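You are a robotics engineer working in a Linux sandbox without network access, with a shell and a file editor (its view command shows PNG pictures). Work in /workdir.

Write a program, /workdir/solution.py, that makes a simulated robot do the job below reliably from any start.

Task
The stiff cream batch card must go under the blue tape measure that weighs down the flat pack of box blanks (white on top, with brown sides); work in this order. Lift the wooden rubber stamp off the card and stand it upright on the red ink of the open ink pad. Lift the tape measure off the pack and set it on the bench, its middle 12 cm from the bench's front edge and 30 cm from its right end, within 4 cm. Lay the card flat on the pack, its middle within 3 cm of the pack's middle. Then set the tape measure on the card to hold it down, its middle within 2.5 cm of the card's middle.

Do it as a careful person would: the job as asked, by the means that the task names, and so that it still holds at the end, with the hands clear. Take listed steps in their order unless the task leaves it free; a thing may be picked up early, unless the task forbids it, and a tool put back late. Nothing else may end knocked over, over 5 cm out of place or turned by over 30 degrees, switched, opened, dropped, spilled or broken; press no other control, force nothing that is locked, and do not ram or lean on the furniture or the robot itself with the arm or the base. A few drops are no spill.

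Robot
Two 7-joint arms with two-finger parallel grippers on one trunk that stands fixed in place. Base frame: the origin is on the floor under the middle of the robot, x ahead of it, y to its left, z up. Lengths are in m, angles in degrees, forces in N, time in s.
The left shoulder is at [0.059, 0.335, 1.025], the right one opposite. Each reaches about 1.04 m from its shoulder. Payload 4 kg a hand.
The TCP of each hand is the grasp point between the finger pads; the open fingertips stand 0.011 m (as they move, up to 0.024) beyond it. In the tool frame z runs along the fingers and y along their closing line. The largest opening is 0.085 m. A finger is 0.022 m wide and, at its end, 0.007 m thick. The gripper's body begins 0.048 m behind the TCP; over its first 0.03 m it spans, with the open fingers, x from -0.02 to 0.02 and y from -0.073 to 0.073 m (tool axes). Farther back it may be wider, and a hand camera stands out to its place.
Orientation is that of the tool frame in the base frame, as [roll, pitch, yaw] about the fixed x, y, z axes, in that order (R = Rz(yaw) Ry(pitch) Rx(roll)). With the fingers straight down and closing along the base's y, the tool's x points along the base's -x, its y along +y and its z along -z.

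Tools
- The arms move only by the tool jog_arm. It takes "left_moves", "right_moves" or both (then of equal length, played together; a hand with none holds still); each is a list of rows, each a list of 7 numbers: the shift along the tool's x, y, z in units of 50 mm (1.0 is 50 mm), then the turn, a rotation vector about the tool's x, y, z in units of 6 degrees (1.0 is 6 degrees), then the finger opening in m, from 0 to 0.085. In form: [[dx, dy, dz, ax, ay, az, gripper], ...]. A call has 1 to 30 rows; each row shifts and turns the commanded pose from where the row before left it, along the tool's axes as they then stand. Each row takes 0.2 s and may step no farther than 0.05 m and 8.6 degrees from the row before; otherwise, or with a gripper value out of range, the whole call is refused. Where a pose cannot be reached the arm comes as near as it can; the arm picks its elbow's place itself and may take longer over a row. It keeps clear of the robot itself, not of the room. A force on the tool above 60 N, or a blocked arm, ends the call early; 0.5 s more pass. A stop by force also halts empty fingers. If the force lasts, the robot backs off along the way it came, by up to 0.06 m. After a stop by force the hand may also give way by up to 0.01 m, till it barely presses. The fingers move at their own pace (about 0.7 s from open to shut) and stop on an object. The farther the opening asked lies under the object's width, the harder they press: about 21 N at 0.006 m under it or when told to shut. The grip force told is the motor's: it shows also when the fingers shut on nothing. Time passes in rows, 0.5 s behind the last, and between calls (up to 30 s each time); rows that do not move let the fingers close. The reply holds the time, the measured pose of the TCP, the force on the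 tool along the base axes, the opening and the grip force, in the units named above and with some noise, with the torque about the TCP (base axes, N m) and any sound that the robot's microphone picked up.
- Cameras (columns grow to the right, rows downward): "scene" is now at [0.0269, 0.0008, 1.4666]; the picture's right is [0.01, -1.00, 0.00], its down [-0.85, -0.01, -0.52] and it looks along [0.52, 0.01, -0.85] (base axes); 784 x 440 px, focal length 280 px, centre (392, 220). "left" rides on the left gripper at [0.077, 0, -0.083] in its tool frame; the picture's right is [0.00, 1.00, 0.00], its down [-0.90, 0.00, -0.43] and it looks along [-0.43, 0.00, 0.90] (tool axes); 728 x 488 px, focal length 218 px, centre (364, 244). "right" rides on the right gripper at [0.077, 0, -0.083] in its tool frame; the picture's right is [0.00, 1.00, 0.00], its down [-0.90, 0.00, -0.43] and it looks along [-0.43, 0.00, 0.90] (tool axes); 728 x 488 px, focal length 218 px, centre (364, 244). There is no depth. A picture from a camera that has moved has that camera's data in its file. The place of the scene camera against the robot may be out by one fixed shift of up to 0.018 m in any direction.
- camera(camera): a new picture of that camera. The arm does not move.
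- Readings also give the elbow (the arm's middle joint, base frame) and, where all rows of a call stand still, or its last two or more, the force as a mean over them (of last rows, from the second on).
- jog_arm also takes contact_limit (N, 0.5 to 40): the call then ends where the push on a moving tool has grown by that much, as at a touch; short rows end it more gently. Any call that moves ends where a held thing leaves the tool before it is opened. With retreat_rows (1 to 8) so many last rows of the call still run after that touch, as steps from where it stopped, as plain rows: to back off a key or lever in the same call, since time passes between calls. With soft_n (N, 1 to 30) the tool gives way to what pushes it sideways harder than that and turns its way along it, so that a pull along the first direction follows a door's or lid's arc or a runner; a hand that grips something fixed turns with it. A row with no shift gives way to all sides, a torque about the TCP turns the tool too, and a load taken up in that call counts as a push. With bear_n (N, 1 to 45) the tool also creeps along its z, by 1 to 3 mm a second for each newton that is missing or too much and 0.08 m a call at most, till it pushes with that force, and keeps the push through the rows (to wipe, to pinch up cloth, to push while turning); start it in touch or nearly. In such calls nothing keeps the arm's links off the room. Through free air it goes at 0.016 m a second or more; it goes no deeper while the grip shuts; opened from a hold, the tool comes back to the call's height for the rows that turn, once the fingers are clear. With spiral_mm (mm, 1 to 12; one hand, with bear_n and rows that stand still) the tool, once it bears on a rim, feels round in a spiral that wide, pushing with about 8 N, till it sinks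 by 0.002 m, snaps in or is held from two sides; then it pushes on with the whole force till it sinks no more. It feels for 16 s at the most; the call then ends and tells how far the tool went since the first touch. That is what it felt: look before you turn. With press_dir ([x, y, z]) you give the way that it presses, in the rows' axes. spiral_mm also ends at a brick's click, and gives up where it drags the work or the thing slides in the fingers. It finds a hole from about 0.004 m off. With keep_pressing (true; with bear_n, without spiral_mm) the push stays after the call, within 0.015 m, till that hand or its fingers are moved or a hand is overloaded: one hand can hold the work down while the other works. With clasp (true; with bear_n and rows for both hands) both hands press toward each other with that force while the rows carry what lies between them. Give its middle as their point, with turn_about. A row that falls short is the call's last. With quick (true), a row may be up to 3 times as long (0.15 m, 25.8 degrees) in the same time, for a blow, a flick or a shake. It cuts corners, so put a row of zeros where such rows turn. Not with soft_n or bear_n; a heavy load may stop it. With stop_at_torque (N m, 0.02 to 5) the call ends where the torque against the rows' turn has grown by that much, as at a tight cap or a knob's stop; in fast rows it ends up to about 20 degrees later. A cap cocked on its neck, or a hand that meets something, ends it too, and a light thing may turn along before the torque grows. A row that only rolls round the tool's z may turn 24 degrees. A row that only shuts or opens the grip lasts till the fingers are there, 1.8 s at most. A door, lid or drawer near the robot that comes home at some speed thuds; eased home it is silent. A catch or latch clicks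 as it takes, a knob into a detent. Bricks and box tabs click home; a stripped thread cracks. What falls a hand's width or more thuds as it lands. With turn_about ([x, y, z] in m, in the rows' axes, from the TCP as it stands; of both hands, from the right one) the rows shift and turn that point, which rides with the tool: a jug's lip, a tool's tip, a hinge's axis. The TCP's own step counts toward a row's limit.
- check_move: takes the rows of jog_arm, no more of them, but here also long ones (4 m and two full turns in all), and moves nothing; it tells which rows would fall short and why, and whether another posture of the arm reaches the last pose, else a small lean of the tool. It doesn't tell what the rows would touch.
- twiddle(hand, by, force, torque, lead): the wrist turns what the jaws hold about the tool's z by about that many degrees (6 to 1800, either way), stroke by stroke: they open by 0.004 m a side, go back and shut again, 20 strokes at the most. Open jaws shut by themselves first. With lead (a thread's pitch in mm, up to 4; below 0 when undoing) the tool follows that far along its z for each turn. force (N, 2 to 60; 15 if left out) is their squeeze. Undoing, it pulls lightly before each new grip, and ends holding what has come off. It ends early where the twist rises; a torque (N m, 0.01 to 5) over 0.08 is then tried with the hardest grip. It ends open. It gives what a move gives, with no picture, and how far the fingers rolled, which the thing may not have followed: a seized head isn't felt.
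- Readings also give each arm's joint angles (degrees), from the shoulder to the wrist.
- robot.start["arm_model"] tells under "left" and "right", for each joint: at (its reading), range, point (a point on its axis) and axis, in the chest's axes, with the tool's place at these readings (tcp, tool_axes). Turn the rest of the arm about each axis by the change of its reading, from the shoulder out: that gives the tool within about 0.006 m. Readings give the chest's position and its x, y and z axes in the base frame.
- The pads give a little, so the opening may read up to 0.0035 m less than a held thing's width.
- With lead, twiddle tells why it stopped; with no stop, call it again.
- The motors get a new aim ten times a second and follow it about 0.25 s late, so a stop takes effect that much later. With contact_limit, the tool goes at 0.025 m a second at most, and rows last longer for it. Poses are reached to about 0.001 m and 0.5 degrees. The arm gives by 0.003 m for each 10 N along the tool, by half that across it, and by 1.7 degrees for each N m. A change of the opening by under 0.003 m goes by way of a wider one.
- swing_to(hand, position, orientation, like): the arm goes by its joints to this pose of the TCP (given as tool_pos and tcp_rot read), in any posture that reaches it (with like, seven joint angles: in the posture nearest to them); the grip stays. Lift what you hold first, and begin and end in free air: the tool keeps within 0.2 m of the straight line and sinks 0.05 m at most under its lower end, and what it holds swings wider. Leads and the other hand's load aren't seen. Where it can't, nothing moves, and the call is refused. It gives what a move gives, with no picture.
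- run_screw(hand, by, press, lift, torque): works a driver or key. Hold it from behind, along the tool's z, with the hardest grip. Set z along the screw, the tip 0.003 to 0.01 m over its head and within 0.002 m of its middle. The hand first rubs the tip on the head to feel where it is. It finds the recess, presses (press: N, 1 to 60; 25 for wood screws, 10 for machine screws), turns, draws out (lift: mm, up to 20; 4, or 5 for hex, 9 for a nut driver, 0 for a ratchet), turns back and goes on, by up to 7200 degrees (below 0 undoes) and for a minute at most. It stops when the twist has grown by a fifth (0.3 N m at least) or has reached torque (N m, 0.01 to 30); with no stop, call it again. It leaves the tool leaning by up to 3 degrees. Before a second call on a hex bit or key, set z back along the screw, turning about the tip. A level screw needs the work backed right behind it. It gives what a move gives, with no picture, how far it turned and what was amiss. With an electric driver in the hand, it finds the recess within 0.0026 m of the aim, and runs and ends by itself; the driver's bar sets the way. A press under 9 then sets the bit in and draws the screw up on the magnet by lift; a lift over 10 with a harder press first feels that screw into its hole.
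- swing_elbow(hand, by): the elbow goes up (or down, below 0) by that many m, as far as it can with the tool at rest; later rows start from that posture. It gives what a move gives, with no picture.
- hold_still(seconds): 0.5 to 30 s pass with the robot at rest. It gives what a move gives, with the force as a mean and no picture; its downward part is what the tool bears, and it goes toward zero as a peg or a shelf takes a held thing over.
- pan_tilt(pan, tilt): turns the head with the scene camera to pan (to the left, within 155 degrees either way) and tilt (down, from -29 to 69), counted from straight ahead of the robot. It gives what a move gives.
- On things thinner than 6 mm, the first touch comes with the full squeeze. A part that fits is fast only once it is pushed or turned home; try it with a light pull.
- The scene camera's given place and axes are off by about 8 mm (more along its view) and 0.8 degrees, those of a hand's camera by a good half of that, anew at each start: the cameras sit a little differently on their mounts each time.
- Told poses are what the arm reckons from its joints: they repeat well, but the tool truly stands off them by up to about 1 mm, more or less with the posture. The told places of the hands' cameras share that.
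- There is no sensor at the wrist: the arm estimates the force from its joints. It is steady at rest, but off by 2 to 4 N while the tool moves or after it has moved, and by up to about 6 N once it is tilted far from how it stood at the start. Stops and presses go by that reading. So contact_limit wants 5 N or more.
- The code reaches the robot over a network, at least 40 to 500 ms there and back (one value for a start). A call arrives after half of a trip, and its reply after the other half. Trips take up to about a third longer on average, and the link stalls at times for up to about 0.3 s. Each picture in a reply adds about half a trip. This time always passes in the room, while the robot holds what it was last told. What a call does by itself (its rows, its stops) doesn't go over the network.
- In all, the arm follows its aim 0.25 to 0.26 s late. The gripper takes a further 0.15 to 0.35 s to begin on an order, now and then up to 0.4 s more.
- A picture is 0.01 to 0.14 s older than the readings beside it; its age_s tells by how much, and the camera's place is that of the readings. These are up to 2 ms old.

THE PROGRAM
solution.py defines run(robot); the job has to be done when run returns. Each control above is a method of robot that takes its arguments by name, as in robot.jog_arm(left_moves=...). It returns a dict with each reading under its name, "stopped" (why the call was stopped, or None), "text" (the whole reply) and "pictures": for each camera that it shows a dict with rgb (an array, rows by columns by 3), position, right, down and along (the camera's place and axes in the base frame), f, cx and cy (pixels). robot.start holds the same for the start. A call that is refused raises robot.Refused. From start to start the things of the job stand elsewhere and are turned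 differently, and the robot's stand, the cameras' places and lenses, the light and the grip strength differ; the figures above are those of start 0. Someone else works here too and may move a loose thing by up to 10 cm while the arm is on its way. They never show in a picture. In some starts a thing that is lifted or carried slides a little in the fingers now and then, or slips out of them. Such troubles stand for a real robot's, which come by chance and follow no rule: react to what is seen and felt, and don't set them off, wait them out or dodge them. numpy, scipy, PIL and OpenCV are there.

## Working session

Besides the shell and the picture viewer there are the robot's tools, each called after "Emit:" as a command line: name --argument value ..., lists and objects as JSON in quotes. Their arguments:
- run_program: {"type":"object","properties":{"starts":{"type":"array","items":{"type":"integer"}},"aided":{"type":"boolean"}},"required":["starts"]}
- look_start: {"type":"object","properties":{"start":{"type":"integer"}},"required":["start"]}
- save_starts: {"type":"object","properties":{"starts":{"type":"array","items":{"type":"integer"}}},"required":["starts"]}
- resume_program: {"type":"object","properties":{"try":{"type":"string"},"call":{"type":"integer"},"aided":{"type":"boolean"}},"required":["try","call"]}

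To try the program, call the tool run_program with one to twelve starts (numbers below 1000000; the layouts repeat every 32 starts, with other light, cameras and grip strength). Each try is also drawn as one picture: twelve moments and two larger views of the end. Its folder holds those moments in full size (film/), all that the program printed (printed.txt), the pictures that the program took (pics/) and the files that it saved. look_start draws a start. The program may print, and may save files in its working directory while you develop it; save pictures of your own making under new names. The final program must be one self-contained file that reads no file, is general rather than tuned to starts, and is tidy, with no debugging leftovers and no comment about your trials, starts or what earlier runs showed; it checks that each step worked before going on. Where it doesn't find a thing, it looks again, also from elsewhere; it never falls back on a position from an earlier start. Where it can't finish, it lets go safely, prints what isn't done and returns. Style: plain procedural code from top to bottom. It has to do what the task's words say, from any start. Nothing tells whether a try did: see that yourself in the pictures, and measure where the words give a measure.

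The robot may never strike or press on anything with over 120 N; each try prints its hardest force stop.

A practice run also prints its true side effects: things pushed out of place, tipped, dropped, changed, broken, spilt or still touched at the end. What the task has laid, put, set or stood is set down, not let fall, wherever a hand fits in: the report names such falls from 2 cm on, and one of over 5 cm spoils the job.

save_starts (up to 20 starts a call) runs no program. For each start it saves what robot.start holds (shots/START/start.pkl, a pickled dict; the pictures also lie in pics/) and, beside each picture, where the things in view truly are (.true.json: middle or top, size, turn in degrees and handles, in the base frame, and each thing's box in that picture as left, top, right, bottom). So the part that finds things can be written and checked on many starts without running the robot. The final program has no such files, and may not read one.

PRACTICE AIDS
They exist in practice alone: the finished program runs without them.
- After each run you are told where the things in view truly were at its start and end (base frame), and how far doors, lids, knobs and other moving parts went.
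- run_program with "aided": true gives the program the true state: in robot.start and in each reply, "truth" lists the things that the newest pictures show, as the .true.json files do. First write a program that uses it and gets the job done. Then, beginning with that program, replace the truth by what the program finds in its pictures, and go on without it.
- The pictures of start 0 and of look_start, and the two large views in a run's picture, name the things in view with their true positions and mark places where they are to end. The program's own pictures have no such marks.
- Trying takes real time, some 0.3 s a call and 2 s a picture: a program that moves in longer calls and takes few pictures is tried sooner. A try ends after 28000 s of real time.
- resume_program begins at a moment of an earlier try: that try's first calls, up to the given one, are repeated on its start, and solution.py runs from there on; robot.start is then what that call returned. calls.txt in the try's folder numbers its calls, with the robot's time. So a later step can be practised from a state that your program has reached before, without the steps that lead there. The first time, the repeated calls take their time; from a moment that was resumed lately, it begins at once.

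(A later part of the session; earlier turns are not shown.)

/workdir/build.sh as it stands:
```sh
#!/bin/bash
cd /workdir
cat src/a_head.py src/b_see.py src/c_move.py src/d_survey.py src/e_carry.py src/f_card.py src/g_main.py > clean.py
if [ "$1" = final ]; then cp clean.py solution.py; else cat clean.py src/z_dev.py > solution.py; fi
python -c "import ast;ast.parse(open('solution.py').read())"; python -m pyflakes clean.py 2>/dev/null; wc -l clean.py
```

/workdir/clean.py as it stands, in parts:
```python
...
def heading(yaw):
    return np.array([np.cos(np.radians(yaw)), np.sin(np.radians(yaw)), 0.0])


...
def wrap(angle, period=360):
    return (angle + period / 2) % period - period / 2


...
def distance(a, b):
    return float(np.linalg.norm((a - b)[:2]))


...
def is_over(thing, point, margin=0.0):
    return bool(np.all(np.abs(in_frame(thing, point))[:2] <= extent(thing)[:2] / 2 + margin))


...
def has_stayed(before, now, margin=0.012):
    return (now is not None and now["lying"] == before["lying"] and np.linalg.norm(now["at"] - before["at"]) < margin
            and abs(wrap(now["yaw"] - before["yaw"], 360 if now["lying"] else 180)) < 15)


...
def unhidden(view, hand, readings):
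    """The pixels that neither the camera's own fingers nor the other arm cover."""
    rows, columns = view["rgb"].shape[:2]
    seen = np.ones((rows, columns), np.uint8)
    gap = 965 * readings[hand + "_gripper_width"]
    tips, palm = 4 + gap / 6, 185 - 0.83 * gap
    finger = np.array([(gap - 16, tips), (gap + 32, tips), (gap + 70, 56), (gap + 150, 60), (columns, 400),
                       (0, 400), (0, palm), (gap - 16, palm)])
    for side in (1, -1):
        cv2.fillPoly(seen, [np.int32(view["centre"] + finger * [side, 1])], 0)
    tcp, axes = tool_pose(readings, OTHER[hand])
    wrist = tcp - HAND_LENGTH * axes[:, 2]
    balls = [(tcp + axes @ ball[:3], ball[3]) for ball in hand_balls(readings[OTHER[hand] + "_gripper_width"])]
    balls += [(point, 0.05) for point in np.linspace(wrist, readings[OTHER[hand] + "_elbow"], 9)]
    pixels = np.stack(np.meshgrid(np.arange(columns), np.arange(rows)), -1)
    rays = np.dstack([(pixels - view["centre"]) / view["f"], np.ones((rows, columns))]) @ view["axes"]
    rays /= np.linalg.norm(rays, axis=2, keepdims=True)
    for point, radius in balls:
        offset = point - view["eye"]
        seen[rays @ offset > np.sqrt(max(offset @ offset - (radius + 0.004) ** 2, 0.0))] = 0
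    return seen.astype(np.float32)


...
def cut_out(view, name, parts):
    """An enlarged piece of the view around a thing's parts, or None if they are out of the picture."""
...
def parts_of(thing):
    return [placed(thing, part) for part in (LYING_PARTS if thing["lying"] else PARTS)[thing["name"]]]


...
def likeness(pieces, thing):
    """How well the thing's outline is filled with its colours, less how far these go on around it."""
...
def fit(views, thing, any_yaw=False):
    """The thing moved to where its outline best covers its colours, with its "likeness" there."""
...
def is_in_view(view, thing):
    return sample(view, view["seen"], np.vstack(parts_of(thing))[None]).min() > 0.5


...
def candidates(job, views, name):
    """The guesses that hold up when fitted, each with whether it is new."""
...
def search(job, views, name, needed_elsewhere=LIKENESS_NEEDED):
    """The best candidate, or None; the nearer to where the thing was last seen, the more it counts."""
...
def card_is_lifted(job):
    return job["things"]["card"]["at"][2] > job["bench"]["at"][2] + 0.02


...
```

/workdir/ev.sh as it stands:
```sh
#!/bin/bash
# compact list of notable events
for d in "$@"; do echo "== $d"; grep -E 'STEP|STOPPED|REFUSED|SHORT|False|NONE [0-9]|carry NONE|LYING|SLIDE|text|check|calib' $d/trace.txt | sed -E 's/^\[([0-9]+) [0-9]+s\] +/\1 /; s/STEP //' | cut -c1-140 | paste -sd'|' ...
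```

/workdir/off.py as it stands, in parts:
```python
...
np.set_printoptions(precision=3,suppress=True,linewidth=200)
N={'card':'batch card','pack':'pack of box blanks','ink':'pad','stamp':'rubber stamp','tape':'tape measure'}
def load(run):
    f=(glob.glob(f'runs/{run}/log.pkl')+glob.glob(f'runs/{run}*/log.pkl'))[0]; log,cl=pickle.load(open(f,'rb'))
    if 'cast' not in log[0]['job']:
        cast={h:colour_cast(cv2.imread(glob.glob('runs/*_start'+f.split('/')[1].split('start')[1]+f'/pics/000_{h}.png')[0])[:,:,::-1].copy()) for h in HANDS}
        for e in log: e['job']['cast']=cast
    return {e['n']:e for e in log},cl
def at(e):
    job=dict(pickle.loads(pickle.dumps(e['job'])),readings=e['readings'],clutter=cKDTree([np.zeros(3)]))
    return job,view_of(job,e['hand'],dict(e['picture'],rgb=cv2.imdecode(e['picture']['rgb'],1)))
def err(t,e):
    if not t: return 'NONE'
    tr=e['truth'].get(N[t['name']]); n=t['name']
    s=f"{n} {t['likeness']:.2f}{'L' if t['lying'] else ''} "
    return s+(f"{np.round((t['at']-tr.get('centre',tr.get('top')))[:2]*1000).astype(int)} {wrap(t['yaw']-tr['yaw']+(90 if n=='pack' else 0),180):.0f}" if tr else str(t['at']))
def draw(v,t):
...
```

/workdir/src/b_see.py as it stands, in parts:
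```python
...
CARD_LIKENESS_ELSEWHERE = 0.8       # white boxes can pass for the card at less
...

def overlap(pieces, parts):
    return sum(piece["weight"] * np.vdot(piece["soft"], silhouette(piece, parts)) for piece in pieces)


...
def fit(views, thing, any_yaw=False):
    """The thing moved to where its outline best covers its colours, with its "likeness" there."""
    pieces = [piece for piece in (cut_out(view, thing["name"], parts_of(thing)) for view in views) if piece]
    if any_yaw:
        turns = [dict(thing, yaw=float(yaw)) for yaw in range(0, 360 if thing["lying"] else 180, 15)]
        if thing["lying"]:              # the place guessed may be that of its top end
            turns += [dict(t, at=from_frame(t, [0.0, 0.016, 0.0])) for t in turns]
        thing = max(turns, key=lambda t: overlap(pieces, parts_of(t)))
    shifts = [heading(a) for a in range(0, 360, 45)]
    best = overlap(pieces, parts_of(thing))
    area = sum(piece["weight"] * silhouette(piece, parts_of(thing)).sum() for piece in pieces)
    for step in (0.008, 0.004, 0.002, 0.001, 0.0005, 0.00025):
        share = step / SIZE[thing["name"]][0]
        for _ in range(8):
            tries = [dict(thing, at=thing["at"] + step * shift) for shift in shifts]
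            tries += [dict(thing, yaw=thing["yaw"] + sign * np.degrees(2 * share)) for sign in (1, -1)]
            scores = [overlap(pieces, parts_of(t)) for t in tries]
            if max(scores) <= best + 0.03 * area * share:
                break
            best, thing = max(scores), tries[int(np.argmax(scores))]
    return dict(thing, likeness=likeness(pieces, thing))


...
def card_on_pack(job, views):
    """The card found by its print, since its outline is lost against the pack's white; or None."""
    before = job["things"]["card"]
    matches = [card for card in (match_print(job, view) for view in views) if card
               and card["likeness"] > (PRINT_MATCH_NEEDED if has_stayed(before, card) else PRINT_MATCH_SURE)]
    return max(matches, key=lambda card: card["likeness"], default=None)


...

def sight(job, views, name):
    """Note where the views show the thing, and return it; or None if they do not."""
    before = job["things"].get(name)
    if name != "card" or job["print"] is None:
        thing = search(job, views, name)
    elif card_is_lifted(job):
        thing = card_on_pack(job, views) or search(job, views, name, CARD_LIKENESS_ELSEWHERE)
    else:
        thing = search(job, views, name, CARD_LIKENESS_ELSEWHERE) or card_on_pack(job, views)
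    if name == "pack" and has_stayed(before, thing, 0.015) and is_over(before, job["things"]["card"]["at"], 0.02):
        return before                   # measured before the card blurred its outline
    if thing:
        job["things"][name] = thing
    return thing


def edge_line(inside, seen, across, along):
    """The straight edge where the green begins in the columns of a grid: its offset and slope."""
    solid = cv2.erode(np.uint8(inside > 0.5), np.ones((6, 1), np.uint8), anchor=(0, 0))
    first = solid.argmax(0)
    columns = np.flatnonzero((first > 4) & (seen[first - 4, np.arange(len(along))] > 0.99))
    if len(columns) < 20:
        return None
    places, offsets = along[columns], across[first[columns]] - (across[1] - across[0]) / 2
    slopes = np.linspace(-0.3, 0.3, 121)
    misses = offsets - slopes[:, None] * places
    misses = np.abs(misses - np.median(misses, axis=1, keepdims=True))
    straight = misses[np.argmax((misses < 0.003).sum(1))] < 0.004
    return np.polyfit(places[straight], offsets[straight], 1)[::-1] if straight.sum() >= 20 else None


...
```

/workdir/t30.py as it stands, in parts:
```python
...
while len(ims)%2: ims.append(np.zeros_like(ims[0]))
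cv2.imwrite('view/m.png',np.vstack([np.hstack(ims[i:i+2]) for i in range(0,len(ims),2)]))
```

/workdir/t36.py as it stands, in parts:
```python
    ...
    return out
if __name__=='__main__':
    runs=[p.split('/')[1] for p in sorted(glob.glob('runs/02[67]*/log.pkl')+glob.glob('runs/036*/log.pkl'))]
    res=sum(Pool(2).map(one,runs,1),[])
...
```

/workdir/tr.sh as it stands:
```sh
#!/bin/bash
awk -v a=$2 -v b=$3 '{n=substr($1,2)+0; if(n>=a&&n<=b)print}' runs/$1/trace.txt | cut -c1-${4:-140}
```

```bash
cd /workdir && ./ev.sh runs/037* | cut -c1-500; ./tr.sh 037_start268 95 312 | cut -c1-170
```

```text
== runs/037_start207
19 calib 19 1.0 z 0.7811|19 calib 19 1.0 z 0.7812|19 stand_stamp_on_ink|57 set_tape_aside|104 push_card_to_edge|119 lift_card_onto_pack|141 push_card_onto_pack|156 set_tape_on_card
== runs/037_start211
19 calib 21 1.0 z 0.7782|19 calib 21 1.0 z 0.7769|19 stand_stamp_on_ink|58 set_tape_aside|106 push_card_to_edge|121 lift_card_onto_pack|143 push_card_onto_pack|158 set_tape_on_card
== runs/037_start216
18 calib 20 1.0 z 0.7771|18 calib 20 1.0 z 0.7762|18 stand_stamp_on_ink|56 set_tape_aside|104 push_card_to_edge|119 lift_card_onto_pack|141 push_card_onto_pack|156 set_tape_on_card
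== runs/037_start231
18 calib 20 0.95 z 0.7807|18 calib 20 1.0 z 0.7804|18 stand_stamp_on_ink|56 set_tape_aside|67 SLIDE 0.03|102 push_card_to_edge|115 STOPPED stopped in row 2 (right hand): the held thing left the tool; the commanded pose is now the measured one|118 lift_card_onto_pack|140 push_card_onto_pack|157 set_tape_on_card|186 set_tape_on_card
== runs/037_start246
1 text ['left hand out of reach, approached as far as the arm can: row 8 (row 8: joint 6, 7 at its end (1 is at the shoulder); short by 0.00|2 text ['left hand out of reach, approached as far as the arm can: row 1 (row 1: joint 6, 7 at its end (1 is at the shoulder); short by 0.00|2 TRAVEL SHORT left [0.44 0.2  1.1 ] [180. -32.   0.] at [0.452 0.272 1.093] [42. -7. -0.] [  51.   49.  110.   82.  -48.  118. -176.]|20 calib 21 1.0 z 0.7813|20 calib 21 1.0 z 0.7821|20 stand_stamp_on_ink|52 set_tape
== runs/037_start268
20 calib 20 1.0 z 0.7801|20 calib 20 1.0 z 0.781|20 stand_stamp_on_ink|42 sight stamp right [ 0.656 -0.181  0.781] 259 LYING L=0.77 err [3 0] -1|44 sight stamp 2 [ 0.655 -0.182  0.781] 259 LYING L=0.77 err [ 2 -1] -1|44 stand_stamp_on_ink|47 sight stamp right [ 0.654 -0.181  0.781] 260 LYING L=0.75 err [1 0] 0|50 sight stamp 2 [ 0.711 -0.143  0.781] 265 LYING L=0.75 err [1 1] 1|52 pick_up False 0.07|54 sight stamp right [ 0.711 -0.144  0.781] 264 LYING L=0.79 err [1 0] -0|54 stand_stamp_on_ink|5
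== runs/037_start270
21 calib 20 1.0 z 0.7787|21 calib 20 1.0 z 0.7795|21 stand_stamp_on_ink|55 set_tape_aside|102 push_card_to_edge|115 STOPPED stopped in row 2 (left hand): the held thing left the tool; the commanded pose is now the measured one|118 lift_card_onto_pack|141 push_card_onto_pack|156 set_tape_on_card|173 STOPPED stopped in row 3 (left hand): the held thing left the tool; the commanded pose is now the measured one|180 set_tape_on_card
== runs/037_start275
1 text ['left hand out of reach, approached as far as the arm can: row 8 (row 8: joint 6, 7 at its end (1 is at the shoulder); short by 0.00|2 text ['left hand out of reach, approached as far as the arm can: row 1 (row 1: joint 6, 7 at its end (1 is at the shoulder); short by 0.00|2 TRAVEL SHORT left [0.44 0.2  1.1 ] [180. -32.   0.] at [0.509 0.306 1.056] [43. -8. -0.] [  40.   55.  105.   77.  -56.  117. -175.]|21 calib 21 1.0 z 0.7785|21 calib 21 1.0 z 0.7804|21 stand_stamp_on_ink|61 set_tape
== runs/037_start280
20 calib 20 0.95 z 0.7781|20 calib 20 1.0 z 0.779|20 stand_stamp_on_ink|59 set_tape_aside|107 push_card_to_edge|116 push_card_to_edge|131 push_card_to_edge|147 lift_card_onto_pack|169 push_card_onto_pack|184 set_tape_on_card
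== runs/037_start289
19 calib 19 1.0 z 0.7793|19 calib 20 1.0 z 0.7809|19 stand_stamp_on_ink|51 set_tape_aside|95 push_card_to_edge|110 lift_card_onto_pack|132 push_card_onto_pack|147 set_tape_on_card
[97 160s]    truth rubber [ 0.711 -0.14   0.819] yaw 174.0 d [  0   0 -27] tilt 0
[97 160s]    sight ink right [ 0.824 -0.22   0.781] 85 L=0.99 err [0 2] -0
[97 160s]    sight stamp right [ 0.711 -0.14   0.781] 534 L=1.00 err [0 0] 0
[97 160s] STEP stand_stamp_on_ink
[98 160s]    choose right 2.73 [-111.  -30.    0.] [-200.  -30.    0.]  [ 0.711 -0.14   0.843]
[100 164s]    sight stamp right [ 0.711 -0.141  0.781] 534 L=1.00 err [ 0 -1] 0
[103 166s]    sight stamp 2 [ 0.711 -0.14   0.781] 534 L=0.97 err [0 0] 0
[105 173s]    pick_up True 0.0308
[106 173s]    carry 1.05 rise 0.025 [-200.  -30.    0.]
[121 186s]    sight ink right [ 0.824 -0.22   0.781] 85 L=1.00 err [0 2] -0
[127 191s]    sight ink 2 [ 0.826 -0.219  0.781] 85 L=0.95 err [2 3] -0
[129 198s]    touch [ 0.823  -0.2205  0.8579] [-1.4, -0.2, 3.9] 0.0308
[133 205s]    truth rubber [ 0.824 -0.22   0.833] yaw 85.0 d [  0   0 -24] tilt 0
[133 205s]    sight ink right [ 0.825 -0.221  0.781] 85 L=0.96 err [1 1] -0
[133 205s]    sight stamp right [ 0.824 -0.219  0.795] 85 L=0.99 err [0 1] -0
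[133 205s] STEP set_tape_aside
[134 205s]    choose right 1.76 [-93. -40.   0.] [-120.  -40.    0.]  [0.651 0.158 0.861]
[136 209s]    sight tape right [0.65  0.154 0.821] 90 L=0.87 err [ 0 -6] 0
[139 212s]    sight tape 2 [0.651 0.158 0.821] 90 L=0.87 err [ 1 -2] 0
[141 219s]    pick_up True 0.032
[142 219s]    carry 1.21 rise 0.025 [-120.  -40.    0.]
[150 234s]    truth tape m [ 0.631 -0.038  0.815] yaw 77.0 d [ -18 -184  -60] tilt 102
[150 234s]    sight pack left [0.651 0.2   0.781] 90 L=0.99 err [1 0] 0
[150 234s]    sight tape left [ 0.632 -0.046  0.781] 77 L=0.75 err [ 1 -8] 0
[153 242s]    sight card 2 [ 0.59  -0.081  0.781] 91 L=0.71 err [ 0 -1] 1
[153 242s]    sight tape 2 [ 0.632 -0.044  0.781] 80 L=0.73 err [ 1 -6] 3
[153 242s] STEP set_tape_aside
[154 242s]    choose right 1.2 [-100.  -10.    0.] [-120.  -10.   -0.]  [ 0.632 -0.044  0.821]
[156 245s]    sight tape right [ 0.631 -0.041  0.781] 80 L=0.88 err [ 0 -3] 3
[159 248s]    sight tape 2 [ 0.631 -0.045  0.781] 84 L=0.69 err [ 0 -7] 7
[161 254s]    pick_up True 0.0352
[162 254s]    carry 0.51 rise 0.025 [-120.  -10.   -0.]
[181 276s]    touch [ 0.62   -0.2989  0.8208] [-1.7, -0.1, -1.7] 0.0352
[185 283s]    truth tape m [ 0.62  -0.297  0.814] yaw 65.0 d [ -1   0 -25] tilt 101
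[185 283s]    sight tape right [ 0.621 -0.296  0.781] 62 L=0.81 err [1 1] -3
[187 286s]    sight card right [ 0.59  -0.08   0.781] 90 L=0.98 err [0 0] -0
[187 286s] STEP push_card_to_edge
[188 286s]    choose right 1.72 [-180.   -8.    0.] [-180.   -8.    0.] 0.07 [ 0.649 -0.08   0.798]
[191 290s]    sight card 2 [ 0.591 -0.079  0.781] 90 L=0.96 err [1 1] -0
[194 294s]    sight card 2 [ 0.591 -0.079  0.781] 90 L=0.95 err [1 1] 0
[196 300s]    touch [ 0.6481 -0.0796  0.7971] [-1.6, -0.4, 2.8] 0.07
[202 311s]    truth batch  [ 0.513 -0.08   0.78 ] yaw -90.0 d [-77   0   0] tilt 0
[202 311s]    sight card right [ 0.514 -0.08   0.781] 90 L=0.97 err [1 0] 0
[202 311s] STEP lift_card_onto_pack
[204 326s]    swing right True [-26.  67.   3. 126. -85.  91. -77.]
[208 330s]    sight card 2 [ 0.514 -0.08   0.781] 90 L=0.91 err [1 0] 0
[211 334s]    sight card 2 [ 0.514 -0.08   0.781] 90 L=0.90 err [1 0] 0
[212 338s]    pinch True 0.0004 [-0.7, -0.7, 3.5]
[212 338s]    lay [0.614 0.09  0.858] [-21.   6.  76.] card [ 0.514 -0.08   0.781] 90 0.97 err [1 0] 0
[214 342s]    truth batch  [0.583 0.037 0.871] yaw -90.0 d [ 70 117  91] tilt 0
[214 342s]    sight pack left [0.651 0.2   0.781] 90 L=0.99 err [1 0] 0
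[214 342s]    lay [0.613 0.089 0.856] [-21.   6.  76.] card [0.583 0.036 0.871] 90 1.0 err [ 0 -1] 0
[220 369s]    swing right True [-33.   6.   8. 107. -45.  67.  99.]
[222 372s]    truth batch  [0.65  0.146 0.82 ] yaw -90.0 d [ 67 109 -51] tilt 0
[222 372s]    sight pack left [0.651 0.2   0.781] 90 L=0.99 err [1 0] 0
[222 372s]    sight card left [0.65  0.146 0.821] 90 L=0.92 err [0 0] 0
[224 377s]    sight pack 2 [0.651 0.184 0.781] 90 L=0.66 err [  1 -16] 0
[224 377s]    sight card 2 [0.65  0.146 0.821] 90 L=0.93 err [0 0] 0
[224 377s] STEP push_card_onto_pack
[225 377s]    choose left 2.07 [90.  0.  0.] [90.  0.  0.] 0.04 [0.65  0.059 0.834]
[228 383s]    sight card 2 [0.65  0.149 0.821] 90 L=0.69 err [0 3] 0
[231 390s]    sight card 2 NONE
[237 404s]    truth batch  [0.649 0.168 0.82 ] yaw -90.0 d [-1 22  0] tilt 0
[237 404s]    sight pack left [0.651 0.184 0.781] 90 L=0.66 err [  1 -16] 0
[237 404s]    sight card left [0.65  0.168 0.821] 90 L=0.90 err [1 0] 0
[239 409s]    sight pack 2 [0.651 0.184 0.781] 90 L=0.66 err [  1 -16] 0
[239 409s]    sight card 2 [0.65  0.168 0.821] 90 L=0.90 err [1 0] 0
[239 409s] STEP set_tape_on_card
[241 416s]    choose right 2.65 [-118.  -30.    0.] [-120.  -30.    0.]  [ 0.621 -0.296  0.821]
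[243 418s]    sight tape right [ 0.62  -0.297  0.781] 62 L=0.81 err [0 0] -3
[246 421s]    sight tape 2 [ 0.62  -0.297  0.781] 65 L=0.69 err [0 0] -0
[248 428s]    pick_up True 0.0376
[249 428s]    carry 0.97 rise 0.025 [-120.  -30.    0.]
[273 459s]    truth tape m [0.609 0.024 0.814] yaw 64.0 d [ -4  21 -60] tilt 101
[273 459s]    sight pack left [0.651 0.184 0.781] 90 L=0.66 err [  1 -16] 0
[273 459s]    sight card left [0.651 0.168 0.821] 90 L=0.90 err [2 0] 0
[273 459s]    sight tape left [0.611 0.025 0.781] 62 L=0.86 err [2 1] -2
[275 464s]    sight card 2 [0.651 0.168 0.821] 90 L=0.90 err [2 0] 0
[275 464s]    sight tape 2 [0.61  0.025 0.781] 62 L=0.81 err [1 1] -2
[275 464s] STEP set_tape_on_card
[277 471s]    choose right 2.45 [-118.  -30.    0.] [-120.  -30.    0.]  [0.61  0.025 0.821]
[279 475s]    sight tape right [0.609 0.024 0.781] 60 L=0.80 err [0 0] -4
[282 478s]    sight tape 2 [0.609 0.024 0.781] 63 L=0.70 err [0 0] -1
[284 485s]    pick_up True 0.0376
[285 485s]    carry 0.78 rise 0.025 [-120.  -30.    0.]
[294 493s]    sight pack right [0.651 0.184 0.781] 90 L=0.66 err [  1 -16] 0
[294 493s]    sight card right [0.649 0.168 0.821] 90 L=0.88 err [0 0] 0
[300 498s]    sight pack 2 [0.651 0.184 0.781] 90 L=0.66 err [  1 -16] 0
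[300 498s]    sight card 2 [0.649 0.169 0.821] 449 L=0.79 err [0 1] -1
[302 508s]    touch [0.6485 0.1675 0.8626] [-0.8, -1.2, 0.6] 0.0376
[307 520s]    truth tape m [0.648 0.168 0.855] yaw 64.0 d [  0   0 -24] tilt 101
[307 520s]    sight pack left [0.651 0.184 0.781] 90 L=0.66 err [  1 -16] 0
[307 520s]    sight card left [0.65  0.168 0.821] 90 L=0.87 err [1 0] 0
[307 520s]    sight tape left [0.649 0.167 0.821] 422 L=0.85 err [ 1 -1] -2
[310 528s]    sight ink right [ 0.825 -0.221  0.781] 85 L=0.97 err [1 1] -0
[310 528s]    sight stamp right [ 0.824 -0.219  0.795] 84 L=0.99 err [0 1] -1
[312 532s] END cpu 42
```

```bash
cd /workdir && cat > t37.py <<'E'
from off import *
from multiprocessing import Pool
cv2.setNumThreads(1)
def one(run):
    log,_=load(run); es=list(log.values()); out=[]; prev=None; good=None
    for e in es:
        th=e['job']['things']; tr=e['truth']
        if len(th)<5: continue
        if not card_is_lifted(e['job']): good=th['pack']; continue
        if 'batch card' not in tr or good is None or abs(tr['batch card']['centre'][2]-0.82)>0.005 or e['readings'][e['hand']+'_gripper_width']<0.06: prev=None; continue
        job,v=at(e); job['things']['pack']=good
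        if not is_in_view(v,good): prev=None; continue
        for views in [[v]]+([[v,prev]] if prev else []):
            t=search(job,views,'pack')
            pieces=[p for p in (cut_out(w,'pack',parts_of(good)) for w in views) if p]
            out.append((run,e['n'],len(views),t['likeness'] if t else 0,distance(t['at'],good['at'])*1000 if t else -1,likeness(pieces,good),abs(wrap(t['yaw']-good['yaw'],180)) if t else 0))
        prev=v
    return out
if __name__=='__main__':
    runs=[p.split('/')[1] for p in sorted(glob.glob('runs/02[67]*/log.pkl')+glob.glob('runs/03[67]*/log.pkl'))]
    res=sum(Pool(2).map(one,runs,1),[]); a=np.array([r[3:] for r in res]); print(len(a),'none',(a[:,1]<0).sum())
    for lo,hi in ((.5,.6),(.6,.72),(.72,.8),(.8,.85),(.85,.9),(.9,1.01)):
        m=(a[:,0]>lo)&(a[:,0]<=hi)
        if m.any(): print(lo,hi,m.sum(),'shift',np.percentile(a[m,1],[50,90,100]).round(1),'yaw',a[m,3].max().round(1))
    for r in sorted(res,key=lambda r:-r[4])[:8]+[r for r in res if r[4]<0][:8]: print(r[:3],np.round(r[3:],2))
E
time OMP_NUM_THREADS=1 python t37.py; ./tr.sh 037_start231 108 120 | cut -c1-200; sed -n 108,118p runs/037_start231/calls.txt
```

```text
155 none 0
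0.8 0.85 4 shift [5.2 5.6 5.7] yaw 0.8
0.85 0.9 8 shift [1.8 3.7 3.7] yaw 1.3
0.9 1.01 143 shift [3.  5.5 9.3] yaw 1.1
('026_start75', 211, 1) [0.99 9.29 0.91 0.  ]
('026_start75', 229, 1) [0.99 9.18 0.91 0.  ]
('026_start75', 247, 1) [0.99 9.   0.92 0.19]
('026_start75', 152, 1) [0.98 8.75 0.95 0.38]
('026_start76', 166, 1) [0.99 8.18 0.87 0.38]
('026_start75', 328, 1) [0.98 7.5  0.94 0.  ]
('026_start69', 160, 1) [1.   7.16 0.9  0.  ]
('026_start75', 286, 1) [1.   6.98 0.88 0.38]
[109 175s]    sight card 2 [ 0.639 -0.082  0.78 ] 90 L=0.92 err [-1 -2] 0
[111 180s]    touch [ 0.6946 -0.0795  0.7982] [2.2, -1.6, 3.3] 0.0703
[115 187s] STOPPED stopped in row 2 (right hand): the held thing left the tool; the commanded pose is now the measured one
[118 192s]    truth batch  [ 0.563 -0.08   0.78 ] yaw -90.0 d [-77   0   0] tilt 0
[118 192s]    sight card right [ 0.562 -0.08   0.78 ] 90 L=0.94 err [-1  0] -0
[118 192s] STEP lift_card_onto_pack
[120 206s]    swing right True [-24.  66.   0. 119. -88.  90. -86.]
108 175.1 s camera
109 175.5 s camera
110 178.3 s jog_arm
111 179.8 s jog_arm
112 184.8 s jog_arm
113 186.2 s jog_arm
114 187.3 s jog_arm
115 188.6 s jog_arm
116 191.3 s jog_arm
117 192.3 s jog_arm
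118 192.5 s camera
real	0m24.568s
user	0m41.019s
sys	0m4.222s
```

```bash
cd /workdir && cat > t38.py <<'E'
from off import *
log,_=load('037_start268'); job,v=at(log[224]); _,w=at(log[222]); good=job['things']['pack']
for views in ([v],[w],[v,w]):
    print([ (err(t,log[224]),n) for t,n in candidates(job,views,'pack')], 'old', round(likeness([p for p in (cut_out(x,'pack',parts_of(good)) for x in views) if p],good),2), err(fit(views,good),log[224]))
ims=[np.hstack([cv2.resize((x['rgb'][:,:,::-1]*(0.5+0.5*x['seen'][...,None])).astype(np.uint8),(388,260),interpolation=cv2.INTER_AREA),draw(x,good)]) for x in (w,v)]
cv2.imwrite('view/m.png',np.vstack(ims))
E
python t38.py
```

```text
[('pack 0.67 [  1 -22] -0', False)] old 0.73 pack 0.67 [  1 -24] -0
[('pack 0.82 [ 0 -4] 1', False)] old 0.82 pack 0.82 [ 0 -4] 1
[('pack 0.66 [  1 -16] 0', False)] old 0.79 pack 0.66 [  1 -16] 0
```

View /workdir/view/m.png

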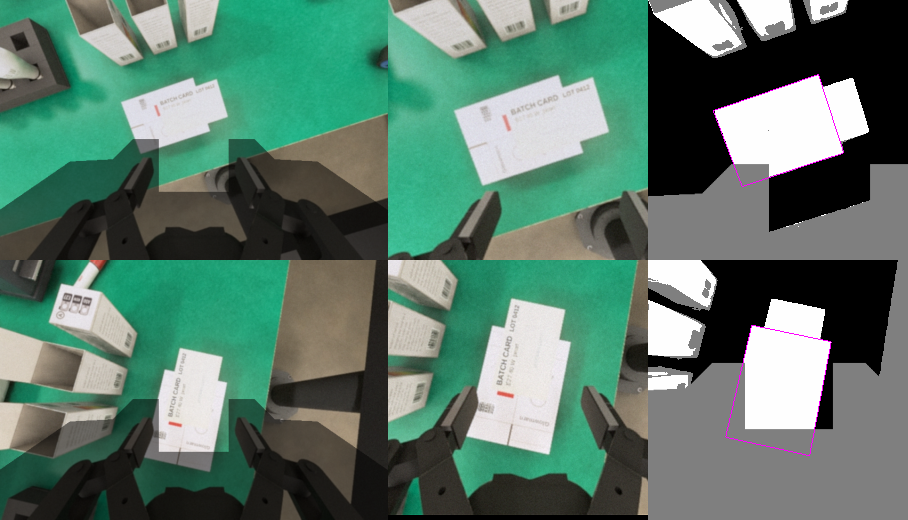

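```bash
cd /workdir && python - <<'E'
p='src/b_see.py'; s=open(p).read()
s=s.replace('''    pieces = [piece for piece in (cut_out(view, thing["name"], parts_of(thing)) for view in views) if piece]
    if any_yaw:''','''    pieces = pieces_around(views, thing)
    if any_yaw:''')
s=s.replace('''def overlap(pieces, parts):''','''def pieces_around(views, thing):
    return [piece for piece in (cut_out(view, thing["name"], parts_of(thing)) for view in views) if piece]


def overlap(pieces, parts):''')
old=s[s.index('def sight(job, views, name):'):s.index('def edge_line(')]
new='''def pack_is_seen_better(job, views, now):
    """Whether a new place for the pack beats the one known; the card blurs its outline once it lies on it."""
    before = job["things"]["pack"]
    if has_stayed(before, now, 0.015):
        return not is_over(before, job["things"]["card"]["at"], 0.02)
    return now["likeness"] > likeness(pieces_around(views, before), before) + 0.1


def sight(job, views, name):
    """Note where the views show the thing, and return it; or None if they do not."""
    if name != "card" or job["print"] is None:
        thing = search(job, views, name)
    elif card_is_lifted(job):
        thing = card_on_pack(job, views) or search(job, views, name, CARD_LIKENESS_ELSEWHERE)
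    else:
        thing = search(job, views, name, CARD_LIKENESS_ELSEWHERE) or card_on_pack(job, views)
    if thing and (name != "pack" or pack_is_seen_better(job, views, thing)):
        job["things"][name] = thing
    return thing and job["things"][name]


'''
s=s.replace(old,new); open(p,'w').write(s)
E
./build.sh; python - <<'E'
from off import *
log,_=load('037_start268'); job,v=at(log[224]); _,w=at(log[222])
for views in ([v],[w],[v,w]): print(err(sight(job,views,'pack'),log[224]))
# a pack that really moved: pretend it was last seen elsewhere
good=job['things']['pack']
for d in (0.018,0.03,0.06,0.1):
    r=[]
    for a in range(0,360,60):
        job['things']['pack']=dict(good,at=good['at']+d*heading(a)); t=sight(job,[w],'pack'); r.append(t and round(distance(t['at'],good['at'])*1000))
    print(d,r)
E
```

```text
1475 clean.py
pack 0.99 [1 0] 0
pack 0.99 [1 0] 0
pack 0.99 [1 0] 0
0.018 [4, 3, 3, 3, 18, 4]
0.03 [4, 3, 4, 4, 3, 4]
0.06 [4, 4, 4, 4, 3, 4]
0.1 [4, 4, 4, 3, 4, 3]
```

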